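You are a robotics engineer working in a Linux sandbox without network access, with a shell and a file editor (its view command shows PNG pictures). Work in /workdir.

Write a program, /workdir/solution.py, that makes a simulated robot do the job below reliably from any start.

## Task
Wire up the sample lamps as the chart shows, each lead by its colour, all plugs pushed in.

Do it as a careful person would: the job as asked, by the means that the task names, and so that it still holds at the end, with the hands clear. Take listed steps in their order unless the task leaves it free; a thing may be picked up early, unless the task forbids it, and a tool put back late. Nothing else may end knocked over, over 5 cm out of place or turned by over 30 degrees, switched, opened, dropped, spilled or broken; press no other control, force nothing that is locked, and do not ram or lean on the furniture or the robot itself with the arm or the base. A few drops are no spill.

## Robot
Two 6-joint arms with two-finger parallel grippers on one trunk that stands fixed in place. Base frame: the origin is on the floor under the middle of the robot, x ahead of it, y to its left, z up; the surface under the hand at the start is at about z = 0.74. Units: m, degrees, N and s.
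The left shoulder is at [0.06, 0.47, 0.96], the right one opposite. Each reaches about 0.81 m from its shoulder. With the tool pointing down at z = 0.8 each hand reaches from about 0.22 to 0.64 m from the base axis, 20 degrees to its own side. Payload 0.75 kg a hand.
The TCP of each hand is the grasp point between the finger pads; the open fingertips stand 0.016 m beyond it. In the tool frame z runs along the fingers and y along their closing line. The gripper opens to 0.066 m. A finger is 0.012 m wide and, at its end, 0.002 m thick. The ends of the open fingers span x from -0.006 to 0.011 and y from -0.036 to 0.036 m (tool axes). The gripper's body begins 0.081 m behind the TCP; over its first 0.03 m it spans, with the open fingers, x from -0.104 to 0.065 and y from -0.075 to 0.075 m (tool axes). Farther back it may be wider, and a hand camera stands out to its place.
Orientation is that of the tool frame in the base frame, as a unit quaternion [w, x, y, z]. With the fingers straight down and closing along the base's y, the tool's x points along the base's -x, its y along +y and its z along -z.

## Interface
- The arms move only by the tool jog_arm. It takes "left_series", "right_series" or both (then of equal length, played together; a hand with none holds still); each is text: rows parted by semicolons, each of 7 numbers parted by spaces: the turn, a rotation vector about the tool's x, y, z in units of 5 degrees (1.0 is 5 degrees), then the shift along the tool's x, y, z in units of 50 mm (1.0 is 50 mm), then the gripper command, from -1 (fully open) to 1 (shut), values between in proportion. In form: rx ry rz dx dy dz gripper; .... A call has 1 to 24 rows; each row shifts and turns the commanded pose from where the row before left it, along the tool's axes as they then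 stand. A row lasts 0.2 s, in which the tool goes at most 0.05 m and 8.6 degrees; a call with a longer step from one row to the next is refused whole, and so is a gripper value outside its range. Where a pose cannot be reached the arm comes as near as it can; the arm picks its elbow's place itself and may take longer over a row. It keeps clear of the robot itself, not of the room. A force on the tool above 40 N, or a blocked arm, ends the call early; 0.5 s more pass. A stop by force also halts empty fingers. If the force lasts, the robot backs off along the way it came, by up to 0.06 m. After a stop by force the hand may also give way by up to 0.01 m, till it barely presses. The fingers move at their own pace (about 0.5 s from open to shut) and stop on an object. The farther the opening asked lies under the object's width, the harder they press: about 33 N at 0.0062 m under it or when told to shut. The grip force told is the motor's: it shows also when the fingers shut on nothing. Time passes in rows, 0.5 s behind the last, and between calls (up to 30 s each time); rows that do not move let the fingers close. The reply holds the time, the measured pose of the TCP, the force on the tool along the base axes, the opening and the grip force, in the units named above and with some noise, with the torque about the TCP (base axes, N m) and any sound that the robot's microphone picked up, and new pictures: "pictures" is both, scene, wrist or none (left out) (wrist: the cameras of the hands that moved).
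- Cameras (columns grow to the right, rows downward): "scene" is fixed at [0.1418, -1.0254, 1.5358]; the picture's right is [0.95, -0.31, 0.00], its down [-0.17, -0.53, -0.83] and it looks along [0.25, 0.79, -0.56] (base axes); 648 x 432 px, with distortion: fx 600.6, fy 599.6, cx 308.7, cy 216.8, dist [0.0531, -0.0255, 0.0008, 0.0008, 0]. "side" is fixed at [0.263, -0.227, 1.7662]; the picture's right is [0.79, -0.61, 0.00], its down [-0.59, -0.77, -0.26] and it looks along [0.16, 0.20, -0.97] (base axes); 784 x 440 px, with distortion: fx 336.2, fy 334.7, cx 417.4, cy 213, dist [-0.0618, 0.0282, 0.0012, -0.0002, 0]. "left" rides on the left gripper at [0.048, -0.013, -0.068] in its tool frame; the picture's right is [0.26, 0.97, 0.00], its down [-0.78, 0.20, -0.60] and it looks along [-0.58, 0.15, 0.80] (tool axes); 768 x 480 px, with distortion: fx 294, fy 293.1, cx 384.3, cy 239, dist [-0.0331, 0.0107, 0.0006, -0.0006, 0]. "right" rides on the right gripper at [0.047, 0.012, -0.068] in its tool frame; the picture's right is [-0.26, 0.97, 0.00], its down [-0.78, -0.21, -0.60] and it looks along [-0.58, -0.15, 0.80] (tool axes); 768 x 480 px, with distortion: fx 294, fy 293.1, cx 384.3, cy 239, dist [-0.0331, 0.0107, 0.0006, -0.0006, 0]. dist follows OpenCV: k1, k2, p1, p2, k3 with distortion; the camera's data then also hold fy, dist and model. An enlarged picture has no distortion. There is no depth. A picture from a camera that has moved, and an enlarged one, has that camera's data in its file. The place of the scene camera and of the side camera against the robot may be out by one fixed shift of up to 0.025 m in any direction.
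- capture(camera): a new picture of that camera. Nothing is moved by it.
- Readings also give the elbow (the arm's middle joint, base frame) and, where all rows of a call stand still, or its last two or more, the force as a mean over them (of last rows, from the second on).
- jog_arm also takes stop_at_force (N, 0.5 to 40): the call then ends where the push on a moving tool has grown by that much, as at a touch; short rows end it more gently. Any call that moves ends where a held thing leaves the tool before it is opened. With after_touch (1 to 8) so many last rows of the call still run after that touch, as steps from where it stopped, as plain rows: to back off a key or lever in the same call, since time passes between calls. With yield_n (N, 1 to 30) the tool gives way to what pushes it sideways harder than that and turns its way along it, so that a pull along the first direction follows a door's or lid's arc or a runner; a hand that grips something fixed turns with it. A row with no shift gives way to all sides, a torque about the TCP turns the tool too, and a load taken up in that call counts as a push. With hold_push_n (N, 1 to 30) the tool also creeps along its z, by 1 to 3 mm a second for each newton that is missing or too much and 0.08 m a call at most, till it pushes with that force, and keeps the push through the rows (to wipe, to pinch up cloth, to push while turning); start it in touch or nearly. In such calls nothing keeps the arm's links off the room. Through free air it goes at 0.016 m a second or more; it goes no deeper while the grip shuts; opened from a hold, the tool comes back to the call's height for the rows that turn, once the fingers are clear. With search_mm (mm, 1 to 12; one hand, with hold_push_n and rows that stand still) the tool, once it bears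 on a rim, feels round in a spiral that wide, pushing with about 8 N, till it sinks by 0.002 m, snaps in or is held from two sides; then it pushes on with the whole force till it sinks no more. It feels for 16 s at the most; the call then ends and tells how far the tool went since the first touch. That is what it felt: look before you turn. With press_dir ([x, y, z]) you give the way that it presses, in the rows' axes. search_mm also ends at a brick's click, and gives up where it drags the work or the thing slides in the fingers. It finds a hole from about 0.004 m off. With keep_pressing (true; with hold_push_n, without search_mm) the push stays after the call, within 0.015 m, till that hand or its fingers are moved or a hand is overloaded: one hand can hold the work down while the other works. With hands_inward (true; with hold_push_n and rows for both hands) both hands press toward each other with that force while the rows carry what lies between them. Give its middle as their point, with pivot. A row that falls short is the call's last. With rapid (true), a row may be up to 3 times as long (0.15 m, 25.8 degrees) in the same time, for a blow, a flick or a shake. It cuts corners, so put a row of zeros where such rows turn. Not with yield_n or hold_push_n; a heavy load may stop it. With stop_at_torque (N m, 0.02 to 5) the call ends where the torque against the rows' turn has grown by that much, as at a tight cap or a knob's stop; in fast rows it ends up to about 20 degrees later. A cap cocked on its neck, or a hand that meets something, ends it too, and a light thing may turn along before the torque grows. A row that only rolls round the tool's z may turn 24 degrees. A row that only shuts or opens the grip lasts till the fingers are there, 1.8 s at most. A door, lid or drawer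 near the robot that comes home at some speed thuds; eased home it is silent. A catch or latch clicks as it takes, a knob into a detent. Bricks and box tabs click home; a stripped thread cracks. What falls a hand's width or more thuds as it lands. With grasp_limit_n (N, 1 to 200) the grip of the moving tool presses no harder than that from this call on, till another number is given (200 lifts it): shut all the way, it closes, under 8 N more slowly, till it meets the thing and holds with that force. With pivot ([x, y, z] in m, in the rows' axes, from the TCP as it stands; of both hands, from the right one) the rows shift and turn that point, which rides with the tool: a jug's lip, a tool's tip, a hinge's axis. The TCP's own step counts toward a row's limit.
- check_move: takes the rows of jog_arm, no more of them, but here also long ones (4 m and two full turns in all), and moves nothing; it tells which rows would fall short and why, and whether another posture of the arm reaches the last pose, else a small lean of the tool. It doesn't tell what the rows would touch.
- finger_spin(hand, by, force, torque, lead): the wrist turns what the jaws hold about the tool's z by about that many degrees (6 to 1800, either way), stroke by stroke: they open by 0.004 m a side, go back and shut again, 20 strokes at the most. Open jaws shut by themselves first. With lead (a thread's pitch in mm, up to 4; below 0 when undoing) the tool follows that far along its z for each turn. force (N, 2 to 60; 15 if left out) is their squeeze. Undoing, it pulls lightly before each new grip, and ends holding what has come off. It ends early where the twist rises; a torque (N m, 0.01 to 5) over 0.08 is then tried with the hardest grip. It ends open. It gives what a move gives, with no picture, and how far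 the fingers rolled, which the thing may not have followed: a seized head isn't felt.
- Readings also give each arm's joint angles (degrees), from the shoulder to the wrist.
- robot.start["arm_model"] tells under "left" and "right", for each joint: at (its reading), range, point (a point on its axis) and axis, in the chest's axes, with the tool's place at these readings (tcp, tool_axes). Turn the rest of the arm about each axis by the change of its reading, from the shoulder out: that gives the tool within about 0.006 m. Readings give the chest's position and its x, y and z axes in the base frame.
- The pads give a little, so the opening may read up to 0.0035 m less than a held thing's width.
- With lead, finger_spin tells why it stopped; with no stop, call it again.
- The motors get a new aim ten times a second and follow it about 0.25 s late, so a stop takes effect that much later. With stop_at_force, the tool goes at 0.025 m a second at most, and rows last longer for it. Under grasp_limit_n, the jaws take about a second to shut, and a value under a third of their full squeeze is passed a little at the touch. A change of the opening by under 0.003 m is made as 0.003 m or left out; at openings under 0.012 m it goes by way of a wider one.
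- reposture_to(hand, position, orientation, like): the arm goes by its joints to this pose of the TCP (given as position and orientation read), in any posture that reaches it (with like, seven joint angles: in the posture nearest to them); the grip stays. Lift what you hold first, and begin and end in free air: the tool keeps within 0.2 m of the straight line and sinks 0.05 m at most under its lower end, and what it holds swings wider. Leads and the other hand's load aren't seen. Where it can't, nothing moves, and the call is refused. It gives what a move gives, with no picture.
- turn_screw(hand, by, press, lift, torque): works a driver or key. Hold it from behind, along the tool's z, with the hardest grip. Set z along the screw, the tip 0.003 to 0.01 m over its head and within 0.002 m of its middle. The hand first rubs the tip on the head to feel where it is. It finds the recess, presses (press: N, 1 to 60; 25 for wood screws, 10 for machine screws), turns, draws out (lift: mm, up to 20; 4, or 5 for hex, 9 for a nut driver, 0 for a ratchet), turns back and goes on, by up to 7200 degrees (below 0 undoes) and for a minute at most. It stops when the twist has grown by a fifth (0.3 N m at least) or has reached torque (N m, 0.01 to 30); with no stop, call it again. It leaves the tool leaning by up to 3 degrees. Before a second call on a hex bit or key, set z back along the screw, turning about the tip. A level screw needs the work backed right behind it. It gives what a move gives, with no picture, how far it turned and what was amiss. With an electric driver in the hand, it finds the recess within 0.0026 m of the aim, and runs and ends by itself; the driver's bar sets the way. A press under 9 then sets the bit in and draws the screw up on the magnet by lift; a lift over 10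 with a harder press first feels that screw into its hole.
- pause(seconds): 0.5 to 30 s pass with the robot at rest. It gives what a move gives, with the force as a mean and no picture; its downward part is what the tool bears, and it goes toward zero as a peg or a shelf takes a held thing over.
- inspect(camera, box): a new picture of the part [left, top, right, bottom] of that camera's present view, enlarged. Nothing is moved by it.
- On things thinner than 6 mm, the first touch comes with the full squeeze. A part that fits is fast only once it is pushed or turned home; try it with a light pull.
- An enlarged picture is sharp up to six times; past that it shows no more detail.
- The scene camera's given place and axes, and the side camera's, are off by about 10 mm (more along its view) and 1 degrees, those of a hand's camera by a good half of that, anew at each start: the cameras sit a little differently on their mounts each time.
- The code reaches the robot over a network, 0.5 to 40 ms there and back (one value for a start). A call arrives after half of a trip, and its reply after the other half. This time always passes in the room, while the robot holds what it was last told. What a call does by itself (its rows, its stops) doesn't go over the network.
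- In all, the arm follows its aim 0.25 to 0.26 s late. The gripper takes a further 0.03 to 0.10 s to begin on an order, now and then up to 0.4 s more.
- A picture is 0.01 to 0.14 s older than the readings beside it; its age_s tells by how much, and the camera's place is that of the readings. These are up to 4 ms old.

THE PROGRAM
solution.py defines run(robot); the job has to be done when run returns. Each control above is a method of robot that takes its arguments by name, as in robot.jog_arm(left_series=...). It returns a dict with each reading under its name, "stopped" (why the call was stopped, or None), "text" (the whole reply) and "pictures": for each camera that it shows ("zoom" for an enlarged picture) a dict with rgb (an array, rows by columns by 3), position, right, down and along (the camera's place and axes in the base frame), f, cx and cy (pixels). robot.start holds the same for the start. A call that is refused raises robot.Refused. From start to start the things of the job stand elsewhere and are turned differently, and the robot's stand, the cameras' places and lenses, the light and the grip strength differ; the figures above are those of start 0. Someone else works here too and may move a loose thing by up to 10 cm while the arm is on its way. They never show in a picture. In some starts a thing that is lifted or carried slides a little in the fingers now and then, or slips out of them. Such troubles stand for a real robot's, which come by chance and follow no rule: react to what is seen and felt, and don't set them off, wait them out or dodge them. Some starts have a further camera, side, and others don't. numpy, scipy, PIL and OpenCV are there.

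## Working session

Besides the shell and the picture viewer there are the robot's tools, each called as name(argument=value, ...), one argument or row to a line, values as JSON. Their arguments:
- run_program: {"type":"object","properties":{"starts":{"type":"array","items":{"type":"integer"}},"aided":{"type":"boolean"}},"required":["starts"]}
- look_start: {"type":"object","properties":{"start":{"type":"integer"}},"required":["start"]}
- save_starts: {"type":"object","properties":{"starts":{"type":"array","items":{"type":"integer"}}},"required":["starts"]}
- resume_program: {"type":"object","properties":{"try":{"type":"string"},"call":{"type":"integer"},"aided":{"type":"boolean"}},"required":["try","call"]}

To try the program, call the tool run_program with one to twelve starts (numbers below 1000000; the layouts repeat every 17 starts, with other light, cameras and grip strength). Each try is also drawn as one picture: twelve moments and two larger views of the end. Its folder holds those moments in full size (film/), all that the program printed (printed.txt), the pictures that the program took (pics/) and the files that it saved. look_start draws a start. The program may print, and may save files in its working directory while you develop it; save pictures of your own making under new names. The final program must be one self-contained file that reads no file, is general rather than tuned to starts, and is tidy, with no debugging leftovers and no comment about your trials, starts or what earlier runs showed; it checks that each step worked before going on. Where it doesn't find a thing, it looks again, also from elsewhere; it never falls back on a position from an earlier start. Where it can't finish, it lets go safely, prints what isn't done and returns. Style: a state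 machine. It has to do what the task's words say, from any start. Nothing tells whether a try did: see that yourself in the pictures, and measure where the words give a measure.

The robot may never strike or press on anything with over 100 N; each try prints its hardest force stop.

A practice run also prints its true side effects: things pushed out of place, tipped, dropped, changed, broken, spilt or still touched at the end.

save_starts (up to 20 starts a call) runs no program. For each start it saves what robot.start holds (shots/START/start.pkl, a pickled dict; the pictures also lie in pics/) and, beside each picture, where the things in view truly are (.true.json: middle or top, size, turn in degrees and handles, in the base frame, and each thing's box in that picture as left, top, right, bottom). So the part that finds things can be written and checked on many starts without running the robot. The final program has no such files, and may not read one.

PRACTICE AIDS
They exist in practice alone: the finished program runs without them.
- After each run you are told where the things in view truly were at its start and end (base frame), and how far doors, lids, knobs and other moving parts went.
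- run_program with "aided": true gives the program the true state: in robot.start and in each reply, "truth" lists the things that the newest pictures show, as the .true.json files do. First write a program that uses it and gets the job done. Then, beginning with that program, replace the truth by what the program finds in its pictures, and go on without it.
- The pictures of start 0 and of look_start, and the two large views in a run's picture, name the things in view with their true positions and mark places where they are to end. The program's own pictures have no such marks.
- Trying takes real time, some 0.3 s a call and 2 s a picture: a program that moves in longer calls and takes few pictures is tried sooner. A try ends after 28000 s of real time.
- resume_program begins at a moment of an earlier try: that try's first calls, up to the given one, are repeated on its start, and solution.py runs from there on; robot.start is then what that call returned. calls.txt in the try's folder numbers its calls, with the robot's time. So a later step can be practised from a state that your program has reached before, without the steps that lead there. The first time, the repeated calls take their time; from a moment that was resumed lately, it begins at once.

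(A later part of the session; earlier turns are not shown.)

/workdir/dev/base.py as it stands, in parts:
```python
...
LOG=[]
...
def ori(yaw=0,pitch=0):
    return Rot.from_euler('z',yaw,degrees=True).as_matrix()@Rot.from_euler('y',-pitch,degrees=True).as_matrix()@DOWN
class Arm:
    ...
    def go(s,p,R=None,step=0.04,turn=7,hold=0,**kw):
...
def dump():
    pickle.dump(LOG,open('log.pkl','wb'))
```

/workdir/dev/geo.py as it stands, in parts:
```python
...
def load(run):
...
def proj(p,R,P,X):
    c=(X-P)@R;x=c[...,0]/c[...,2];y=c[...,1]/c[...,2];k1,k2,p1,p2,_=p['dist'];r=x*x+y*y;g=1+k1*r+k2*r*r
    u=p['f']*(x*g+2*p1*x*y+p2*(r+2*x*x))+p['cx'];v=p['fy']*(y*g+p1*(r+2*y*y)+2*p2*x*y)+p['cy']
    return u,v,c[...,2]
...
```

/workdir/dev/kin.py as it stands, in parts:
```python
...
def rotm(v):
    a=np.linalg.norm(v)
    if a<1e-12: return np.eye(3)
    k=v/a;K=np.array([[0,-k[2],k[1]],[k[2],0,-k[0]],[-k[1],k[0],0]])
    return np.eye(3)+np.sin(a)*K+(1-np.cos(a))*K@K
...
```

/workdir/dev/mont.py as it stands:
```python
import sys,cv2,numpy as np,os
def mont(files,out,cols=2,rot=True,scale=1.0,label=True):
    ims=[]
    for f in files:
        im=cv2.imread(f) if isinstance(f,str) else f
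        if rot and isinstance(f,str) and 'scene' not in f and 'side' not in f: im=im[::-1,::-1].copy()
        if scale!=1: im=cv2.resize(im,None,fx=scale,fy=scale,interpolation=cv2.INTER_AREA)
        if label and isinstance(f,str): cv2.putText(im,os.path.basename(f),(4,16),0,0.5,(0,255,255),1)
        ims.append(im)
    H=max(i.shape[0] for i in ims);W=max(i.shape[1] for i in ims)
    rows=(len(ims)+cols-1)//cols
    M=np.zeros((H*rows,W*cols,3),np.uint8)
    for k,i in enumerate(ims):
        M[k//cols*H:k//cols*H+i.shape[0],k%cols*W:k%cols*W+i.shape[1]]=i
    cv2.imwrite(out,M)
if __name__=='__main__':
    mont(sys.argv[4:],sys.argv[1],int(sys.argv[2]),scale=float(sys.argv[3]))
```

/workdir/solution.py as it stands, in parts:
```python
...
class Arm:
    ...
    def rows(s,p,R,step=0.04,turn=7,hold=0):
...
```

View /workdir/v/a.png

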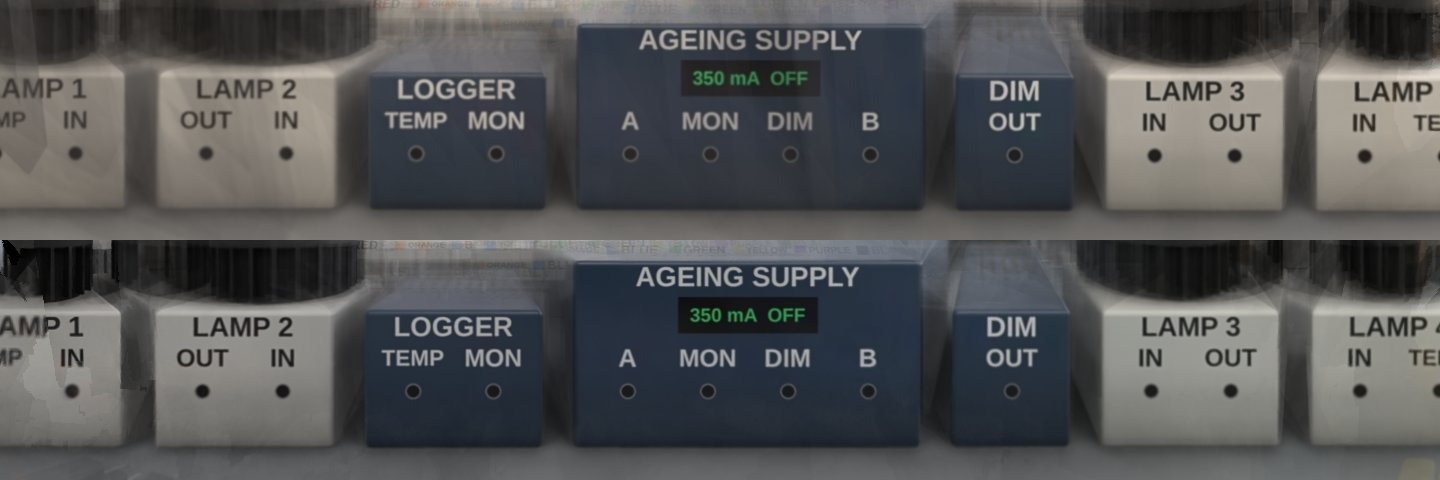

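```bash
cd /workdir && cat > dev/geo2.py <<'EOF'
import sys;sys.path.insert(0,'dev')
from geo import *
from scipy.optimize import least_squares
NOM=np.array([377,337,272,232,167,127,60,20,-20,-60,-132,-202,-242,-307,-347])/1000
for run,c,y0 in (('runs/004_start0',[0.0054,0.5143],-0.015),('runs/004_start1',[0.001,0.5111],-0.0138)):
    V,W,masks=load(run)
    yy,xx=np.mgrid[-36:37,-36:37]*0.25;r=np.hypot(xx,yy);T=np.clip((r-3.2)/0.5+0.5,0,1).astype(np.float32)
    out=[]
    for y in NOM+y0:
        rays=[]
        for i,(h,_,p) in enumerate(V):
            if W['cnt'][i]<35: continue
            ys,zs=np.meshgrid(y-np.arange(-56,57)*0.00025,0.7725-np.arange(-56,57)*0.00025)
            X=np.dstack([np.polyval(c,ys),ys,zs]);u,v,z=proj(p,W['R'][i],W['P'][i],X);u=u.astype(np.float32);v=v.astype(np.float32)
            if z.min()<0.03 or np.linalg.norm(X[56,56]-W['P'][i])>0.25 or cv2.remap(masks[h],u,v,0).mean()<0.95: continue
            im=cv2.remap(p['rgb'][...,2].astype(np.float32),u,v,1);S=cv2.matchTemplate(im,T,cv2.TM_CCOEFF_NORMED)
            _,m,_,(a,b)=cv2.minMaxLoc(S)
            if m>0.6: d=X[b+36,a+36]-W['P'][i];rays.append((W['P'][i],d/np.linalg.norm(d),m))
        if len(rays)<3: print('few');continue
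        s=least_squares(lambda x:np.concatenate([np.cross(x-P,d) for P,d,_ in rays])*1000,[0.51,y,0.77],loss='soft_l1',f_scale=0.2)
        out.append(s.x);print(np.round(s.x*1000,2),len(rays),round(np.median(abs(s.fun)),2),round(np.median([r[2] for r in rays]),2))
    out=np.array(out);print((out[:,1]-out[6:10,1].mean())*1000)
    xs,ys=np.meshgrid(np.arange(0.53,0.36,-0.00025),np.arange(0.02,-0.24,-0.00025),indexing='ij')
    X=W['X'];m=(X[:,0]<0.5)&(X[:,2]<0.78);print(np.sort(X[m,2])*1000)
EOF
python3 dev/geo2.py
```

```text
[516.2 362.6 773.5] 3 0.07 0.94
[516.3 322.4 773.4] 4 0.03 0.95
[515.5 257.1 773.6] 8 0.04 0.95
[515.1 216.9 773.7] 11 0.06 0.95
[514.7 152.  773.6] 16 0.06 0.71
[514.6 112.  773.4] 17 0.02 0.73
[514.6  45.  773.2] 8 0.02 0.72
[514.    5.  773.2] 10 0.05 0.73
[513.9 -35.  773.1] 9 0.03 0.71
[513.8 -75.  772.9] 16 0.03 0.72
[ 513.2 -147.   772.7] 18 0.04 0.71
[ 513.  -217.1  772.5] 8 0.06 0.95
[ 512.7 -257.2  772.4] 6 0.03 0.95
[ 512.4 -322.1  772.1] 3 0.01 0.95
[ 512.3 -362.2  772. ] 3 0.0 0.96
[ 377.6  337.4  272.1  231.9  167.   127.    60.    20.   -20.   -60.  -132.  -202.1 -242.2 -307.1 -347.2]
[580.5 631.  686.7 721.5 731.7 736.  739.  739.4 740.6 740.7 740.9 742.1 742.3 742.7 742.8 743.  743.1 743.9 744.  744.  744.6 744.7 744.7 744.8 745.2 745.3 745.4 745.5
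 745.5 745.7 745.8 745.9 746.  746.1 746.2 746.6 746.6 746.9 746.9 746.9 747.1 747.2 747.3 747.3 747.4 747.5 747.6 747.6 747.8 747.9 748.3 748.4 748.7 748.8 749.3 749.6
 749.7 749.8 749.9 749.9 750.1 750.3 750.4 750.5 750.6 750.7 750.7 750.7 750.7 750.8 750.9 751.  751.  751.1 751.2 751.3 751.3 751.4 751.5 751.5 751.8 751.9 752.1 752.2
 752.4 752.5 753.  753.  753.2 753.3 753.5 753.5 753.5 753.5 753.7 753.8 753.8 753.8 753.8 753.9 753.9 754.  754.1 754.1 754.2 754.3 754.4 754.4 754.4 754.4 754.6 754.7
 754.8 754.9 754.9 754.9 755.  755.  755.  755.  755.1 755.2 755.2 755.5 755.5 755.5 755.6 755.7 756.2 756.3 756.4 756.5 756.8 757.  757.  757.1 757.1 757.4 757.6 757.8
 758.  758.2 758.7 773.3 775.5]
few
few
few
[510.8 218.7 774.8] 3 0.02 0.95
[510.7 153.6 774.9] 7 0.03 0.72
[510.9 113.5 774.8] 8 0.06 0.72
[510.9  46.4 774.6] 6 0.03 0.7
[510.9   6.3 774.6] 6 0.01 0.74
few
[510.9 -74.  774.5] 3 0.04 0.71
[ 510.2 -145.5  775.1] 4 0.03 0.7
[ 510.6 -215.2  774.9] 9 0.03 0.95
few
few
few
[399.1 334.  293.9 226.7 186.7 106.4  34.9 -34.9]
[672.  699.1 705.2 738.8 740.  742.  742.1 742.9 743.2 744.1 744.2 744.2 744.7 745.2 745.3 745.4 745.8 746.3 746.4 746.4 746.6 746.8 746.9 746.9 746.9 746.9 747.  747.
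 747.1 747.1 747.2 747.2 747.2 747.6 747.8 747.8 747.9 748.  748.3 748.3 748.4 748.5 748.7 748.9 749.  749.  749.3 749.6 749.8 750.  750.1 750.3 750.3 750.5 750.7 750.7
 750.8 750.9 751.3 751.8 751.9 752.2 752.3 752.3 752.6 752.6 752.7 752.7 752.9 752.9 753.  753.  753.2 753.4 753.4 753.4 753.6 753.6 753.7 753.9 753.9 754.1 754.2 754.2
 754.2 754.4 754.6 754.6 754.8 754.8 754.8 754.9 754.9 754.9 755.  755.1 755.2 755.3 755.3 755.5 755.6 755.6 755.6 755.6 755.7 755.8 756.7 756.7 756.7 756.8 756.8 757.2
 757.3 757.3 757.5 757.5 757.6 758.1 758.1 758.1 758.2 758.2 758.7 759.4 760.  760.3 760.9 762.1 762.1]
```

```bash
cd /workdir && cat > dev/e4.py <<'EOF'
def insp(robot,cam,box):
    r=robot.inspect(camera=cam,box=[int(b) for b in box]);LOG.append(('insp',cam,r));return r
def pix(c,X):
    d=np.array(X)-c['position'];z=d@c['along'];return np.array([c['f']*(d@c['right'])/z+c['cx'],c['f']*(d@c['down'])/z+c['cy']])
def run(robot):
    L=Arm(robot,'left');A=Arm(robot,'right')
    L.go([0.3,0.40,1.0],ori(0,20))
    A.go([0.42,-0.30,0.80],ori(10,25),hold=2,pictures='both')
    sc=robot.start['pictures']['scene'];u=pix(sc,A.p+[-0.05,0,0.06])
    insp(robot,'scene',[u[0]-120,u[1]-80,u[0]+120,u[1]+80])
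    insp(robot,'right',[256,100,576,300])
    A.g=0.55
    A.go(A.p,hold=4)
    insp(robot,'right',[320,140,448,220])
    A.g=1
    A.go(A.p,hold=4)
    insp(robot,'right',[320,140,448,220])
    u=pix(sc,A.p)
    insp(robot,'scene',[u[0]-54,u[1]-36,u[0]+54,u[1]+36])
    A.g=-1
    A.go([0.42,-0.30,0.85],ori(10,25))
    A.go([0.45,-0.33,0.85],ori(-80,5),hold=2,pictures='wrist')
    u=pix(sc,A.p+[-0.0,0,0.06])
    insp(robot,'scene',[u[0]-120,u[1]-80,u[0]+120,u[1]+80])
    dump()
EOF
cat dev/base.py dev/kin.py dev/e4.py > solution.py
```

```text
(no output)
```

run_program(
  starts=[0],
)

```text
start 0: the program ran to its end; ended at 13 s after 12 calls; force stops 0; side effects: none; picture: runs/006_start0/film.png
truly, at the start (base frame, m): red lead middle [0.329, 0.059, 0.742]; red plug middle [0.402, 0.14, 0.747], turned -56.0 degrees; red plug middle [0.432, 0.098, 0.747], turned -55.0 degrees; orange lead middle [0.326, 0.353, 0.742]; orange plug middle [0.429, 0.391, 0.747], turned -83.0 degrees; orange plug middle [0.435, 0.34, 0.747], turned -83.0 degrees; blue lead middle [0.294, -0.078, 0.742]; blue plug middle [0.403, -0.062, 0.747], turned -96.0 degrees; blue plug middle [0.397, -0.114, 0.747], turned -96.0 degrees; green lead middle [0.319, -0.197, 0.742]; green plug middle [0.422, -0.158, 0.747], turned -83.0 degrees; green plug middle [0.428, -0.21, 0.747], turned -83.0 degrees; yellow lead middle [0.355, -0.379, 0.742]; yellow plug middle [0.45, -0.323, 0.747], turned -73.0 degrees; yellow plug middle [0.465, -0.373, 0.747], turned -73.0 degrees; purple lead middle [0.31, 0.011, 0.744]
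truly, at the end (base frame, m): red lead middle [0.329, 0.059, 0.742]; red plug middle [0.402, 0.14, 0.747], turned -56.0 degrees; red plug middle [0.432, 0.098, 0.747], turned -55.0 degrees; orange lead middle [0.326, 0.353, 0.742]; orange plug middle [0.429, 0.391, 0.747], turned -83.0 degrees; orange plug middle [0.435, 0.34, 0.747], turned -83.0 degrees; blue lead middle [0.294, -0.078, 0.742]; blue plug middle [0.403, -0.062, 0.747], turned -96.0 degrees; blue plug middle [0.397, -0.114, 0.747], turned -96.0 degrees; green lead middle [0.319, -0.197, 0.742]; green plug middle [0.422, -0.158, 0.747], turned -83.0 degrees; green plug middle [0.428, -0.21, 0.747], turned -83.0 degrees; yellow lead middle [0.355, -0.379, 0.742]; yellow plug middle [0.45, -0.323, 0.747], turned -73.0 degrees; yellow plug middle [0.465, -0.373, 0.747], turned -73.0 degrees; purple lead middle [0.31, 0.011, 0.744]
t=2.0 left cmd [0.3 0.4 1. ] err [ 0.4 -1.9  0. ] rot [-0.21  0.55 -0.15] F [5.5, -2.9, 3.5] gap 0.066 0.1 None
t=4.3 right cmd [ 0.42 -0.3   0.8 ] err [3.4 3.8 6.7] rot [ 0.98 -0.78  0.19] F [2.1, 2.3, 3.9] gap 0.066 0.1 None
t=6.4 right cmd [ 0.42 -0.3   0.8 ] err [2.9 3.6 6.1] rot [ 0.85 -0.57  0.17] F [-1.3, 0.3, 2.6] gap 0.0148 0.0 None
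t=8.2 right cmd [ 0.42 -0.3   0.8 ] err [2.4 3.5 5.6] rot [ 0.84 -0.46  0.17] F [0.1, -0.8, 1.8] gap 0.0 25.4 None
t=9.2 right cmd [ 0.42 -0.3   0.85] err [ -5.2  -1.9 -10.9] rot [-0.52  1.68  0.14] F [-0.5, -1.6, -7.2] gap 0.066 0.0 None
t=13.0 right cmd [ 0.45 -0.33  0.85] err [-2.   1.7  2.3] rot [0.77 0.02 0.07] F [-11.4, -4.5, -0.4] gap 0.066 0.0 None
```

```bash
cd /workdir/runs/006_start0/pics && python3 /workdir/dev/mont.py /workdir/v/a.png 2 1 *zoom.png; ls
```

```text
000_left.json
000_left.png
000_right.json
000_right.png
000_scene.json
000_scene.png
000_side.json
000_side.png
002_right.json
002_right.png
002_scene.json
002_scene.png
003_zoom.json
003_zoom.png
004_zoom.json
004_zoom.png
006_zoom.json
006_zoom.png
008_zoom.json
008_zoom.png
009_zoom.json
009_zoom.png
011_right.json
011_right.png
013_zoom.json
013_zoom.png
```

View /workdir/v/a.png

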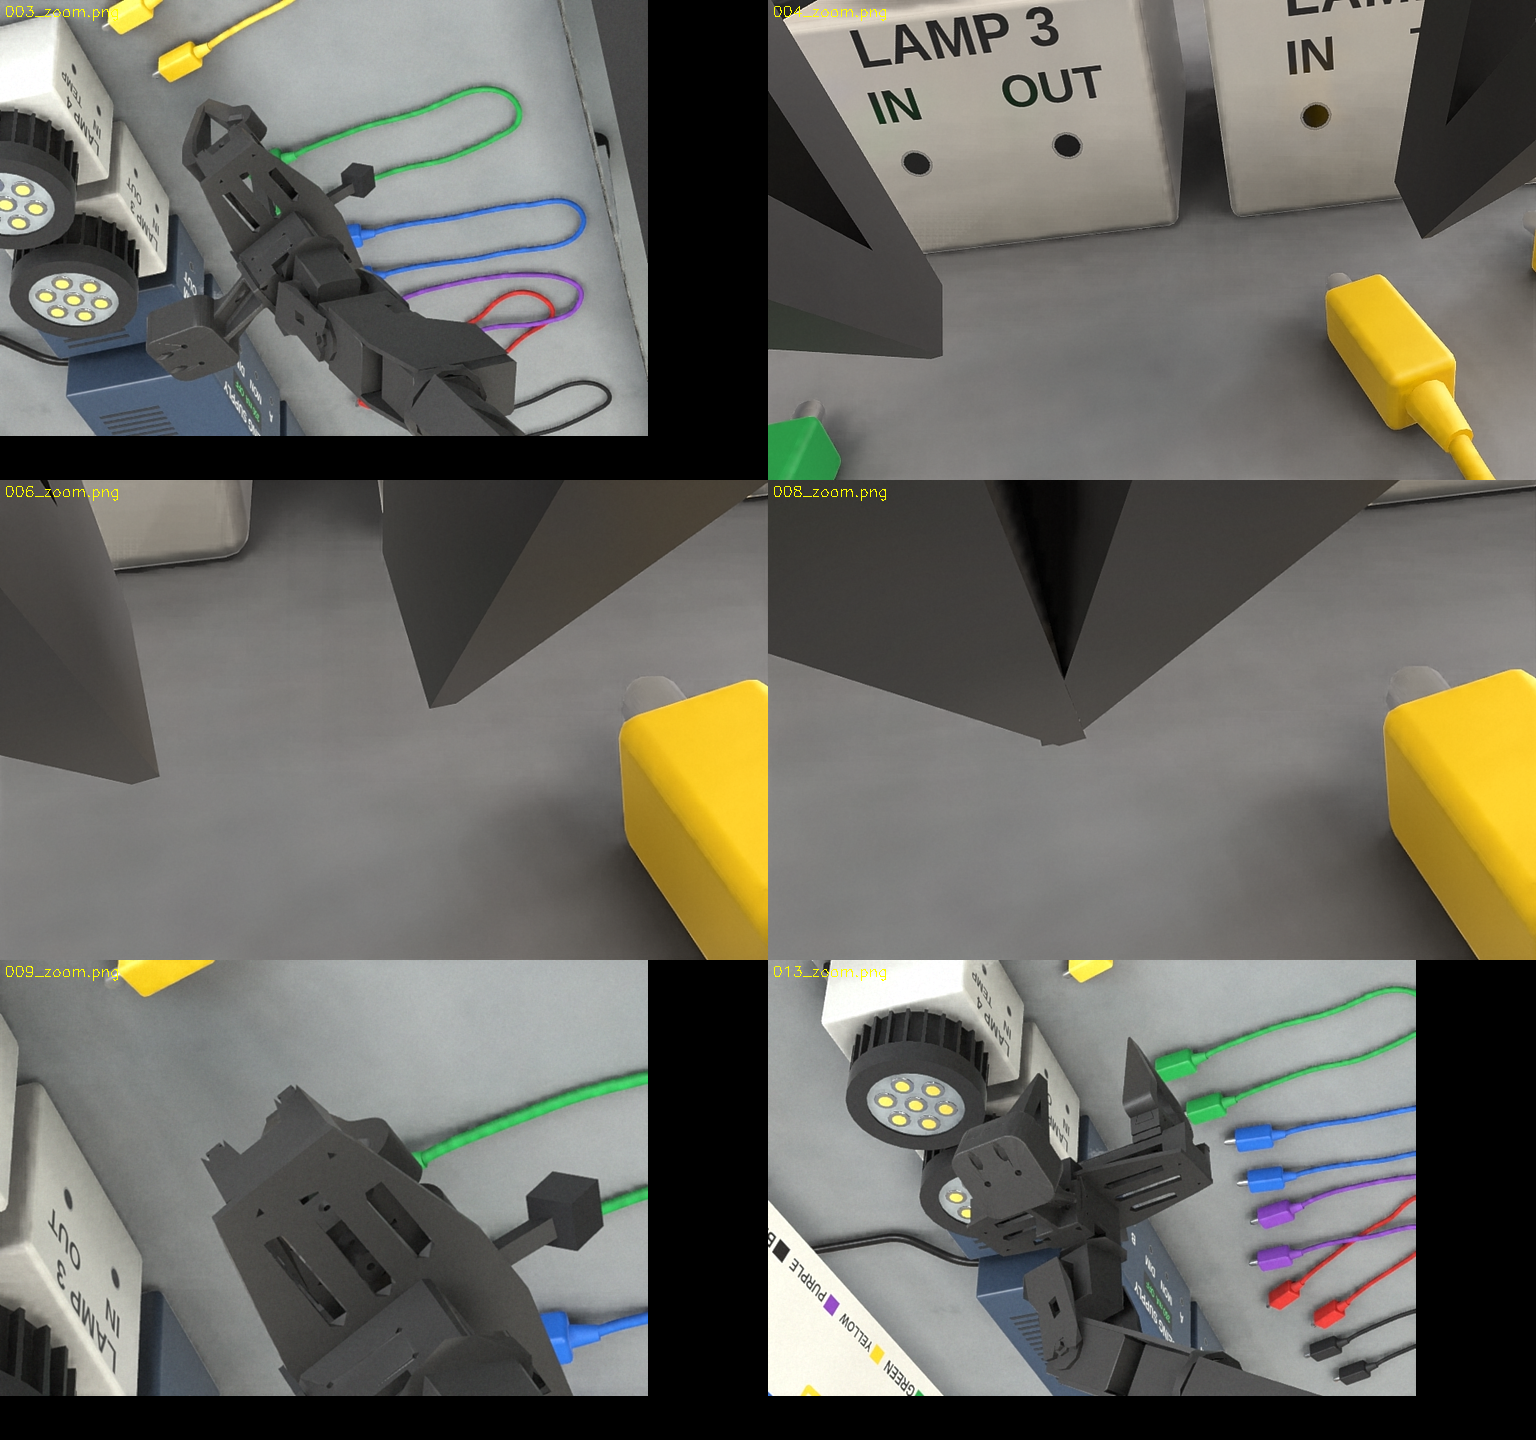

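```bash
cd /workdir && cat > dev/fing.py <<'EOF'
import sys,pickle,cv2,numpy as np
sys.path.insert(0,'dev')
from kin import *
from scipy.optimize import least_squares
from scipy.ndimage import map_coordinates,gaussian_filter
np.set_printoptions(precision=2,suppress=True,linewidth=170)
L=pickle.load(open('runs/006_start0/log.pkl','rb'))
Z=[e[2] for e in L if e[0]=='insp' and e[1]=='right']
print(Z[0].keys())
def line(im,a,b):
    a=np.array([767,479])-np.array(a,float);b=np.array([767,479])-np.array(b,float)
    d=(b-a)/np.linalg.norm(b-a);n=np.array([-d[1],d[0]]);t=np.arange(-5,5.01,0.1);P=[]
    for s in np.linspace(0.1,0.9,30):
        p=a+s*(b-a);q=p+t[:,None]*n;v=np.array([map_coordinates(im[...,k],[q[:,1],q[:,0]],order=3) for k in range(3)]);g=np.linalg.norm(np.gradient(v,axis=1),axis=0);P.append(q[g.argmax()])
    vx,vy,x,y=cv2.fitLine(np.array(P,np.float32),cv2.DIST_HUBER,0.3,0.01,0.01).ravel()
    return np.cross([x,y,1],[x+vx,y+vy,1]),P
segs={0:{'L':[((30,30),(174,285)),((174,285),(174,355)),((163,358),(2,345)),((174,355),(163,358))],'R':[((657,5),(627,182)),((627,182),(654,238)),((660,236),(765,148)),((654,238),(660,236))]},
      1:{'L':[((76,5),(130,132)),((130,132),(159,296)),((132,303),(2,276)),((159,296),(132,303))],'R':[((383,40),(383,69)),((383,69),(430,228)),((457,223),(765,6)),((430,228),(457,223))]}}
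obs=[]
for k in (0,1):
    p=Z[k]['pictures']['zoom'];im=gaussian_filter(p['rgb'].astype(float),(0.8,0.8,0));gap=[0.066,0.0148][k]
    for f,sg in (('L',1),('R',-1)):
        for j,s in enumerate(segs[k][f]):
            l,P=line(im,*s);P=np.array(P);P=P[np.abs(np.c_[P,np.ones(len(P))]@l)<0.5]
            obs.append((gap,sg,j,np.c_[(P[:,0]-p['cx'])/p['f'],(P[:,1]-p['cy'])/p['f'],np.ones(len(P))],p['f']))
R0=np.array([[-0.2566, 0.9665, -0.0014], [-0.7752, -0.2067, -0.5969], [-0.5772, -0.1521, 0.8023]]).T
R0=Rot.from_matrix(R0).as_matrix()
def parts(x):
    A=np.array([x[6],x[12],16]);B=np.array([6,0,16.]);C=np.array([6,x[7],16])
    return [(A,A+[x[8],x[9],-20]),(A,B),(C,C+[x[10],x[11],-20]),(B,C)]
def f(x):
    R=rotm(x[3:6])@R0;out=[]
    for gap,sg,j,rays,F in obs:
        a,b=[(v+[0,gap*500,0])*[1,sg,1] for v in parts(x)[j]]
        n=np.cross(R.T@(a-x[:3]),R.T@(b-x[:3]));n/=np.linalg.norm(n[:2]);out.append(rays@n*F*(0.3 if j==3 else 1))
    return np.r_[np.concatenate(out),x[3:6]/0.003*[0.1,3,0.1],x[9]*3,x[12]*10]
s=least_squares(f,[48,7,-70,0,0,0,-6,1.5,-5,0,5,15,0],loss='soft_l1');print(s.x,np.degrees(s.x[3:6]),np.sqrt(np.mean(s.fun**2)));print(parts(s.x))
EOF
python3 dev/fing.py
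```

```text
dict_keys(['stopped', 'text', '2.35 times; it has an f, cx and cy of its own', 'pictures'])
[ 45.3    6.09 -70.63   0.     0.     0.    -3.77   1.29  -6.29   1.45   0.56  17.75  -0.05] [0.16 0.   0.24] 3.550140390683789
[(array([-3.77, -0.05, 16.  ]), array([-10.06,   1.39,  -4.  ])), (array([-3.77, -0.05, 16.  ]), array([ 6.,  0., 16.])), (array([ 6.  ,  1.29, 16.  ]), array([ 6.56, 19.03, -4.  ])), (array([ 6.,  0., 16.]), array([ 6.  ,  1.29, 16.  ]))]
```

```bash
cd /workdir && cat >> dev/fing.py <<'EOF'
r=s.fun;n=0
for gap,sg,j,rays,F in obs: print(gap,sg,j,len(rays),r[n:n+len(rays)][[0,-1]]);n+=len(rays)
ims=[np.clip((Z[k]['pictures']['zoom']['rgb'][::-1,::-1,::-1].astype(float)-30)*2.2,0,255).astype(np.uint8) for k in (0,1)]
cv2.imwrite('v/a.png',np.hstack(ims))
EOF
python3 dev/fing.py | tail -16
```

```text
0.066 1 0 24 [1.73 1.81]
0.066 1 1 30 [-0.53  0.26]
0.066 1 2 30 [ 0.07 -1.69]
0.066 1 3 30 [0.35 0.25]
0.066 -1 0 30 [1.28 0.61]
0.066 -1 1 30 [-0.71  0.06]
0.066 -1 2 28 [ -5.56 -21.15]
0.066 -1 3 30 [0.34 0.52]
0.0148 1 0 25 [-2.16  1.09]
0.0148 1 1 30 [-1.06  1.16]
0.0148 1 2 30 [-2.16  3.62]
0.0148 1 3 30 [ 0.06 -0.19]
0.0148 -1 0 30 [ 0.32 -0.59]
0.0148 -1 1 30 [-0.64  1.42]
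0.0148 -1 2 30 [ 0.87 -0.05]
0.0148 -1 3 30 [-0.24  0.13]
```

View /workdir/v/a.png

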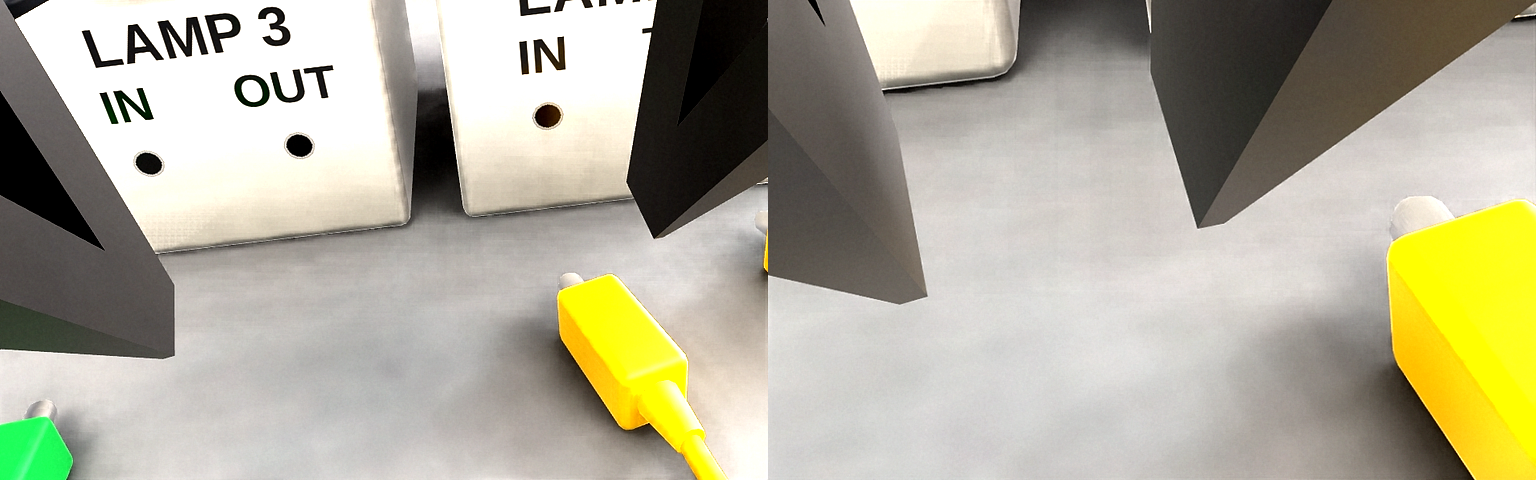

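```bash
cd /workdir && cat >> dev/fing.py <<'EOF'
print('-----')
def parts2(x,sg):
    y=x[6:16] if sg>0 else x[16:26]
    A=np.array([y[0],0,16+y[6]]);B=np.array([6+y[7]*sg,0,16.]);C=B+[0,y[1],0]
    return [(A,A+[y[2],y[3],-20]),(A,B),(C,C+[y[4],y[5],-20]),(B,C)]
def f2(x):
    R=rotm(x[3:6])@R0;out=[]
    for gap,sg,j,rays,F in obs:
        a,b=[(v+[0,gap*500+x[26],0])*[1,sg,1] for v in parts2(x,sg)[j]]
        n=np.cross(R.T@(a-x[:3]),R.T@(b-x[:3]));n/=np.linalg.norm(n[:2]);out.append(rays@n*F*(0.3 if j==3 else 1))
    return np.r_[np.concatenate(out),x[3:6]/0.003*[0.3,3,0.3],x[[12,13,14,15,22,23,24,25]]*10]
s=least_squares(f2,[48,7,-70,0,0,0]+[-6,1.5,-5,0,5,15,0,0,0,0]*2+[0]);print(s.x[:6],np.degrees(s.x[3:6]),s.x[26],np.sqrt(np.mean(s.fun**2)));print(s.x[6:16],s.x[16:26])
EOF
python3 dev/fing.py | tail -2
```

```text
[ 45.33   7.09 -70.96   0.     0.     0.03] [0.2  0.01 1.47] -0.020174847449410355 1.3582163814516346
[-5.51  1.77 -6.22  1.48 -0.85 18.02 -0.1  -0.25 -0.    0.  ] [       -2.79         1.38        -3.48        -0.02 -35035453.85  89560629.79        -0.45        -0.25         0.           0.  ]
```

```bash
cd /workdir && cat > dev/arm1.py <<'EOF'
import numpy as np, pickle, cv2
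from scipy.spatial.transform import Rotation as Rot
np.set_printoptions(precision=2, suppress=True, linewidth=180)
LOG=[]
IDX=[0,1,3,4,5,6]
def rotm(v):
    a=np.linalg.norm(v)
    if a<1e-12: return np.eye(3)
    k=np.asarray(v)/a;K=np.array([[0,-k[2],k[1]],[k[2],0,-k[0]],[-k[1],k[0],0]])
    return np.eye(3)+np.sin(a)*K+(1-np.cos(a))*K@K
def rotv(R): return Rot.from_matrix(R).as_rotvec()
def frame(R=np.eye(3),p=(0,0,0)):
    T=np.eye(4);T[:3,:3]=R;T[:3,3]=p;return T
inv=np.linalg.inv
def tool(p,yaw,pitch,roll=0):
    return frame(rotm([0,0,np.radians(yaw)])@rotm([np.radians(roll),0,0])@rotm([0,-np.radians(pitch),0])@np.diag([-1.,1,-1]),p)
class Kin:
    def __init__(s,start,h):
        m=start['arm_model'][h];c=np.array([0,0,0.96])
        s.q0=np.radians(np.array(m['at'])[IDX]);s.pt=np.array(m['point'])[IDX]+c
        s.ax=np.array(m['axis'])[IDX];s.ax/=np.linalg.norm(s.ax,axis=1)[:,None]
        s.T0=frame(Rot.from_matrix(np.array(m['tool_axes']).T).as_matrix(),np.array(m['tcp'])+c)
        s.rng=np.radians(np.array(m['range'])[IDX])
    def fk(s,q,jac=False):
        T=np.eye(4);P=[];A=[]
        for j in range(6):
            P.append(T[:3,:3]@s.pt[j]+T[:3,3]);A.append(T[:3,:3]@s.ax[j])
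            M=rotm(s.ax[j]*(q[j]-s.q0[j]));T=T@frame(M,s.pt[j]-M@s.pt[j])
        T=T@s.T0
        if not jac: return T
        A=np.array(A);return T,np.vstack([np.cross(A,T[:3,3]-np.array(P)).T,A.T])
    def ik(s,T,q):
        q=q.copy()
        for _ in range(40):
            B,J=s.fk(q,True)
            e=np.r_[T[:3,3]-B[:3,3],rotv(T[:3,:3]@B[:3,:3].T)]
            if np.abs(e).max()<1e-6: break
            d=np.linalg.solve(J.T@J+1e-6*np.eye(6),J.T@e);q+=d*min(1,0.3/np.abs(d).max())
        return q
BAND=np.radians([0.16,1.15,0.42,0.2,0.28,0.25])
class Arm:
    def __init__(s,robot,h,start,off=np.zeros(6),tip=(0.0035,0,0.016)):
        s.robot=robot;s.h=h;s.k=Kin(start,h);s.off=np.radians(off);s.tip=frame(p=tip);s.g=-1
        s.read(robot.start);s.qc=s.q.copy()
    def read(s,r):
        s.r=r;w,x,y,z=r[s.h+'_orientation'];s.Tr=frame(Rot.from_quat([x,y,z,w]).as_matrix(),r[s.h+'_position'])
        s.q=s.k.ik(s.Tr,np.radians(np.array(r[s.h+'_joint angles'])[IDX]))
        s.T=s.k.fk(s.q+s.off)@s.tip
    def jog(s,qs,tag='',grips=None,**kw):
        T=s.k.fk(s.qc);rows=[]
        for i,q in enumerate(qs):
            N=s.k.fk(q);D=inv(T)@N;T=N
            rows.append(list(np.degrees(rotv(D[:3,:3]))/5)+list(D[:3,3]/0.05)+[s.g if grips is None else grips[i]])
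        for k in range(0,len(rows),24):
            r=s.robot.jog_arm(**{s.h+'_series':'; '.join(' '.join(f'{v:.5f}' for v in r) for r in rows[k:k+24])},**kw)
        s.qc=qs[-1].copy();s.read(r);LOG.append((tag,r,s.T.copy()))
        return r
    def path(s,T,step,turn):
        rv=rotv(s.T[:3,:3].T@T[:3,:3]);d=T[:3,3]-s.T[:3,3]
        n=max(1,int(np.ceil(max(np.linalg.norm(d)/step,np.degrees(np.linalg.norm(rv))/turn))))
        q=s.q+s.off;out=[]
        for i in range(1,n+1):
            q=s.k.ik(frame(s.T[:3,:3]@rotm(rv*i/n),s.T[:3,3]+d*i/n)@inv(s.tip),q);out.append(q-s.off)
        return out
    def move(s,T,step=0.025,turn=5,relax=True,tag='move',**kw):
        P=s.path(T,step,turn);prev=s.q;qs=[];q0=s.q
        for q in P:
            dq=q-prev;sg=np.sign(dq)*(np.abs(dq)>np.radians(0.03 if len(P)==1 else 0.005));qs.append(q+sg*BAND);prev=q
        if relax: qs+=[qs[-1]]*2+[P[-1]]
        r=s.jog(qs,tag,**kw)
        s.show(tag,T)
        if relax and not r['stopped']:
            moved=(np.abs(s.q-q0)>np.radians(0.1))&(sg!=0)
            s.qc=s.qc+np.where(moved,0.6*(s.q-P[-1]),0)
        return r
    def show(s,tag,T=None):
        T=s.T if T is None else T;r=s.r;h=s.h
        print(f"{r['time_s']:.1f} {tag}",s.T[:3,3]*1000,'err',(s.T[:3,3]-T[:3,3])*1000,np.degrees(rotv(s.T[:3,:3]@T[:3,:3].T)),'F',r.get(h+'_mean force',r[h+'_wrist_force']),r[h+'_finger_gap'],r[h+'_grasp_force'],r['stopped'] or '',{k:v for k,v in r.items() if not k.startswith(('left_','right_','chest','time','text','stopped','pictures','truth')) and 'allow' not in k} or '')
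    def settle(s,T,tol=0.0005,n=5,**kw):
        s.move(T,**kw)
        for _ in range(n):
            if np.linalg.norm(s.T[:3,3]-T[:3,3])<tol: break
            s.move(T,tag='  fix')
    def grip(s,gap,**kw):
        s.g=float(np.clip(1-gap/0.033,-1,1));s.jog([s.qc]*3,'grip',**kw);s.show('grip')
    def zoom(s,box,cam=None,tag='zoom'):
        r=s.robot.inspect(camera=cam or s.h,box=[int(b) for b in box]);LOG.append((tag,r,s.T.copy()));return r['pictures']['zoom']
def pix(c,X):
    d=np.array(X)-c['position'];z=d@c['along'];return np.array([c['f']*(d@c['right'])/z+c['cx'],c['f']*(d@c['down'])/z+c['cy']])
def dump(): pickle.dump(LOG,open('log.pkl','wb'))
EOF
cat > dev/e5.py <<'EOF'
def run(robot):
    S=robot.start
    L=Arm(robot,'left',S);A=Arm(robot,'right',S,[0.21,-0.2,-0.05,-2.02,-0.08,0.74])
    L.move(tool([0.3,0.40,1.0],0,20))
    A.settle(tool([0.405,-0.21,0.80],7,-30),pictures='wrist')
    A.zoom([256,150,512,310])
    A.move(tool([0.405,-0.21,0.86],7,0))
    A.settle(tool([0.425,-0.25,0.785],-60,10),pictures='wrist')
    A.zoom([150,0,618,292])
    A.move(tool([0.405,-0.21,0.86],7,20))
    A.settle(tool([0.41,-0.21,0.785],7,25),pictures='wrist')
    A.zoom([256,60,512,220])
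    dump()
EOF
cat dev/arm1.py dev/e5.py > solution.py
```

```text
(no output)
```

run_program(
  starts=[0],
)

```text
start 0: the program ran to its end; ended at 39 s after 24 calls; force stops 1, the hardest at 40 N; side effects: none; picture: runs/007_start0/film.png
truly, at the start (base frame, m): red lead middle [0.329, 0.059, 0.742]; red plug middle [0.402, 0.14, 0.747], turned -56.0 degrees; red plug middle [0.432, 0.098, 0.747], turned -55.0 degrees; orange lead middle [0.326, 0.353, 0.742]; orange plug middle [0.429, 0.391, 0.747], turned -83.0 degrees; orange plug middle [0.435, 0.34, 0.747], turned -83.0 degrees; blue lead middle [0.294, -0.078, 0.742]; blue plug middle [0.403, -0.062, 0.747], turned -96.0 degrees; blue plug middle [0.397, -0.114, 0.747], turned -96.0 degrees; green lead middle [0.319, -0.197, 0.742]; green plug middle [0.422, -0.158, 0.747], turned -83.0 degrees; green plug middle [0.428, -0.21, 0.747], turned -83.0 degrees; yellow lead middle [0.355, -0.379, 0.742]; yellow plug middle [0.45, -0.323, 0.747], turned -73.0 degrees; yellow plug middle [0.465, -0.373, 0.747], turned -73.0 degrees; purple lead middle [0.31, 0.011, 0.744]
truly, at the end (base frame, m): red lead middle [0.329, 0.059, 0.742]; red plug middle [0.402, 0.14, 0.747], turned -56.0 degrees; red plug middle [0.432, 0.098, 0.747], turned -55.0 degrees; orange lead middle [0.326, 0.353, 0.742]; orange plug middle [0.429, 0.391, 0.747], turned -83.0 degrees; orange plug middle [0.435, 0.34, 0.747], turned -83.0 degrees; blue lead middle [0.294, -0.078, 0.742]; blue plug middle [0.403, -0.062, 0.747], turned -96.0 degrees; blue plug middle [0.397, -0.114, 0.747], turned -96.0 degrees; green lead middle [0.319, -0.197, 0.742]; green plug middle [0.422, -0.158,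 0.747], turned -83.0 degrees; green plug middle [0.428, -0.21, 0.747], turned -83.0 degrees; yellow lead middle [0.355, -0.379, 0.742]; yellow plug middle [0.45, -0.323, 0.747], turned -73.0 degrees; yellow plug middle [0.465, -0.373, 0.747], turned -73.0 degrees; purple lead middle [0.31, 0.011, 0.744]
 so far': '1, the hardest at 40 N'}
11.3   fix [ 406.91 -204.46  817.45] err [ 1.91  5.54 17.45] [ 1.12 -2.17  0.39] F [-2.2, -3.1, -1.4] 0.066 0.0  {'stops so far': '1, the hardest at 40 N'}
12.6   fix [ 409.35 -205.05  819.83] err [ 4.35  4.95 19.83] [ 1.39 -2.15  0.06] F [2.6, 2.1, -0.3] 0.066 0.2  {'stops so far': '1, the hardest at 40 N'}
15.0 move [ 407.65 -207.42  880.41] err [ 2.65  2.58 20.41] [ 1.15 -2.58 -0.32] F [2.1, 1.3, 0.6] 0.066 0.1  {'stops so far': '1, the hardest at 40 N'}
19.0 move [ 426.18 -247.76  793.68] err [1.18 2.24 8.68] [ 0.73 -0.77  0.24] F [-1.3, -0.9, -0.8] 0.066 0.1  {'stops so far': '1, the hardest at 40 N'}
20.4   fix [ 426.2  -250.4   788.77] err [ 1.2  -0.4   3.77] [ 0.21 -0.35 -0.07] F [-5.9, -3.8, -0.3] 0.066 0.0  {'stops so far': '1, the hardest at 40 N'}
21.8   fix [ 425.87 -249.05  785.66] err [0.87 0.95 0.66] [ 0.27 -0.24 -0.06] F [-0.5, -1.1, -1.0] 0.066 0.0  {'stops so far': '1, the hardest at 40 N'}
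23.1   fix [ 425.03 -250.49  786.16] err [ 0.03 -0.49  1.16] [-0.14 -0.    0.15] F [-2.6, -1.5, -0.3] 0.066 0.1  {'stops so far': '1, the hardest at 40 N'}
24.5   fix [ 425.36 -249.51  785.66] err [0.36 0.49 0.66] [ 0.08 -0.15 -0.24] F [-3.4, -3.3, -2.2] 0.066 0.0  {'stops so far': '1, the hardest at 40 N'}
25.8   fix [ 425.09 -249.69  785.56] err [0.09 0.31 0.56] [-0.09  0.11  0.3 ] F [-1.8, -2.3, -1.4] 0.066 0.1  {'stops so far': '1, the hardest at 40 N'}
29.8 move [ 405.44 -209.5   860.99] err [0.44 0.5  0.99] [-0.01 -0.17 -0.22] F [1.5, -0.3, -1.5] 0.066 0.1  {'stops so far': '1, the hardest at 40 N'}
31.8 move [ 409.73 -209.76  784.47] err [-0.27  0.24 -0.53] [-0.19  0.15  0.29] F [1.6, 1.4, -1.9] 0.066 0.1  {'stops so far': '1, the hardest at 40 N'}
33.1   fix [ 410.45 -210.25  785.58] err [ 0.45 -0.25  0.58] [ 0.26 -0.04 -0.08] F [1.3, 2.0, -1.1] 0.066 0.0  {'stops so far': '1, the hardest at 40 N'}
34.5   fix [ 411.07 -211.44  785.93] err [ 1.07 -1.44  0.93] [-0.11 -0.3  -0.4 ] F [0.7, -2.0, -1.1] 0.066 0.0  {'stops so far': '1, the hardest at 40 N'}
36.0   fix [ 409.46 -209.43  785.78] err [-0.54  0.57  0.78] [ 0.01  0.05 -0.02] F [-0.9, -0.2, -1.8] 0.066 0.0  {'stops so far': '1, the hardest at 40 N'}
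37.4   fix [ 410.5  -210.34  785.3 ] err [ 0.5  -0.34  0.3 ] [-0.04 -0.07 -0.27] F [2.3, 1.7, -1.3] 0.066 0.0  {'stops so far': '1, the hardest at 40 N'}
38.7   fix [ 409.25 -210.14  784.87] err [-0.75 -0.14 -0.13] [-0.18  0.04  0.29] F [-2.7, -2.2, -2.5] 0.066 0.1  {'stops so far': '1, the hardest at 40 N'}
```

```bash
cd /workdir/runs/007_start0/pics && cat ../printed.txt; python3 /workdir/dev/mont.py /workdir/v/a.png 2 1 *zoom.png; ls
```

```text
3.2 move [ 298.69  400.2  1000.78] err [-1.31  0.2   0.78] [-0.66 -0.39 -0.23] F [-4.6, 1.0, -3.5] 0.066 0.1  
5.8 move [ 400.34 -201.59  810.07] err [-4.66  8.41 10.07] [ 0.4  -2.13 -0.2 ] F [14.7, 9.0, 3.6] 0.066 0.0 stopped in row 11 (right hand): the force on the tool passed its limit at 40 N (the readings are from after the stop); the commanded pose is now the measured one {'stops so far': '1, the hardest at 40 N'}
7.1   fix [ 400.34 -201.59  809.97] err [-4.66  8.41  9.97] [ 0.57 -2.12 -0.01] F [8.3, 5.6, 2.2] 0.066 0.0  {'stops so far': '1, the hardest at 40 N'}
8.5   fix [ 400.38 -202.13  809.76] err [-4.62  7.87  9.76] [ 0.49 -2.23  0.14] F [14.2, 8.3, 3.7] 0.066 0.0  {'stops so far': '1, the hardest at 40 N'}
9.9   fix [ 398.95 -202.7   813.89] err [-6.05  7.3  13.89] [ 0.66 -1.27  0.64] F [-2.6, -1.1, -1.7] 0.066 0.1  {'stops so far': '1, the hardest at 40 N'}
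11.3   fix [ 406.91 -204.46  817.45] err [ 1.91  5.54 17.45] [ 1.12 -2.17  0.39] F [-2.2, -3.1, -1.4] 0.066 0.0  {'stops so far': '1, the hardest at 40 N'}
12.6   fix [ 409.35 -205.05  819.83] err [ 4.35  4.95 19.83] [ 1.39 -2.15  0.06] F [2.6, 2.1, -0.3] 0.066 0.2  {'stops so far': '1, the hardest at 40 N'}
15.0 move [ 407.65 -207.42  880.41] err [ 2.65  2.58 20.41] [ 1.15 -2.58 -0.32] F [2.1, 1.3, 0.6] 0.066 0.1  {'stops so far': '1, the hardest at 40 N'}
19.0 move [ 426.18 -247.76  793.68] err [1.18 2.24 8.68] [ 0.73 -0.77  0.24] F [-1.3, -0.9, -0.8] 0.066 0.1  {'stops so far': '1, the hardest at 40 N'}
20.4   fix [ 426.2  -250.4   788.77] err [ 1.2  -0.4   3.77] [ 0.21 -0.35 -0.07] F [-5.9, -3.8, -0.3] 0.066 0.0  {'stops so far': '1, the hardest at 40 N'}
21.8   fix [ 425.87 -249.05  785.66] err [0.87 0.95 0.66] [ 0.27 -0.24 -0.06] F [-0.5, -1.1, -1.0] 0.066 0.0  {'stops so far': '1, the hardest at 40 N'}
23.1   fix [ 425.03 -250.49  786.16] err [ 0.03 -0.49  1.16] [-0.14 -0.    0.15] F [-2.6, -1.5, -0.3] 0.066 0.1  {'stops so far': '1, the hardest at 40 N'}
24.5   fix [ 425.36 -249.51  785.66] err [0.36 0.49 0.66] [ 0.08 -0.15 -0.24] F [-3.4, -3.3, -2.2] 0.066 0.0  {'stops so far': '1, the hardest at 40 N'}
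25.8   fix [ 425.09 -249.69  785.56] err [0.09 0.31 0.56] [-0.09  0.11  0.3 ] F [-1.8, -2.3, -1.4] 0.066 0.1  {'stops so far': '1, the hardest at 40 N'}
29.8 move [ 405.44 -209.5   860.99] err [0.44 0.5  0.99] [-0.01 -0.17 -0.22] F [1.5, -0.3, -1.5] 0.066 0.1  {'stops so far': '1, the hardest at 40 N'}
31.8 move [ 409.73 -209.76  784.47] err [-0.27  0.24 -0.53] [-0.19  0.15  0.29] F [1.6, 1.4, -1.9] 0.066 0.1  {'stops so far': '1, the hardest at 40 N'}
33.1   fix [ 410.45 -210.25  785.58] err [ 0.45 -0.25  0.58] [ 0.26 -0.04 -0.08] F [1.3, 2.0, -1.1] 0.066 0.0  {'stops so far': '1, the hardest at 40 N'}
34.5   fix [ 411.07 -211.44  785.93] err [ 1.07 -1.44  0.93] [-0.11 -0.3  -0.4 ] F [0.7, -2.0, -1.1] 0.066 0.0  {'stops so far': '1, the hardest at 40 N'}
36.0   fix [ 409.46 -209.43  785.78] err [-0.54  0.57  0.78] [ 0.01  0.05 -0.02] F [-0.9, -0.2, -1.8] 0.066 0.0  {'stops so far': '1, the hardest at 40 N'}
37.4   fix [ 410.5  -210.34  785.3 ] err [ 0.5  -0.34  0.3 ] [-0.04 -0.07 -0.27] F [2.3, 1.7, -1.3] 0.066 0.0  {'stops so far': '1, the hardest at 40 N'}
38.7   fix [ 409.25 -210.14  784.87] err [-0.75 -0.14 -0.13] [-0.18  0.04  0.29] F [-2.7, -2.2, -2.5] 0.066 0.1  {'stops so far': '1, the hardest at 40 N'}
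000_left.json
000_left.png
000_right.json
000_right.png
000_scene.json
000_scene.png
000_side.json
000_side.png
002_right.json
002_right.png
010_zoom.json
010_zoom.png
012_right.json
012_right.png
020_zoom.json
020_zoom.png
023_right.json
023_right.png
030_zoom.json
030_zoom.png
```

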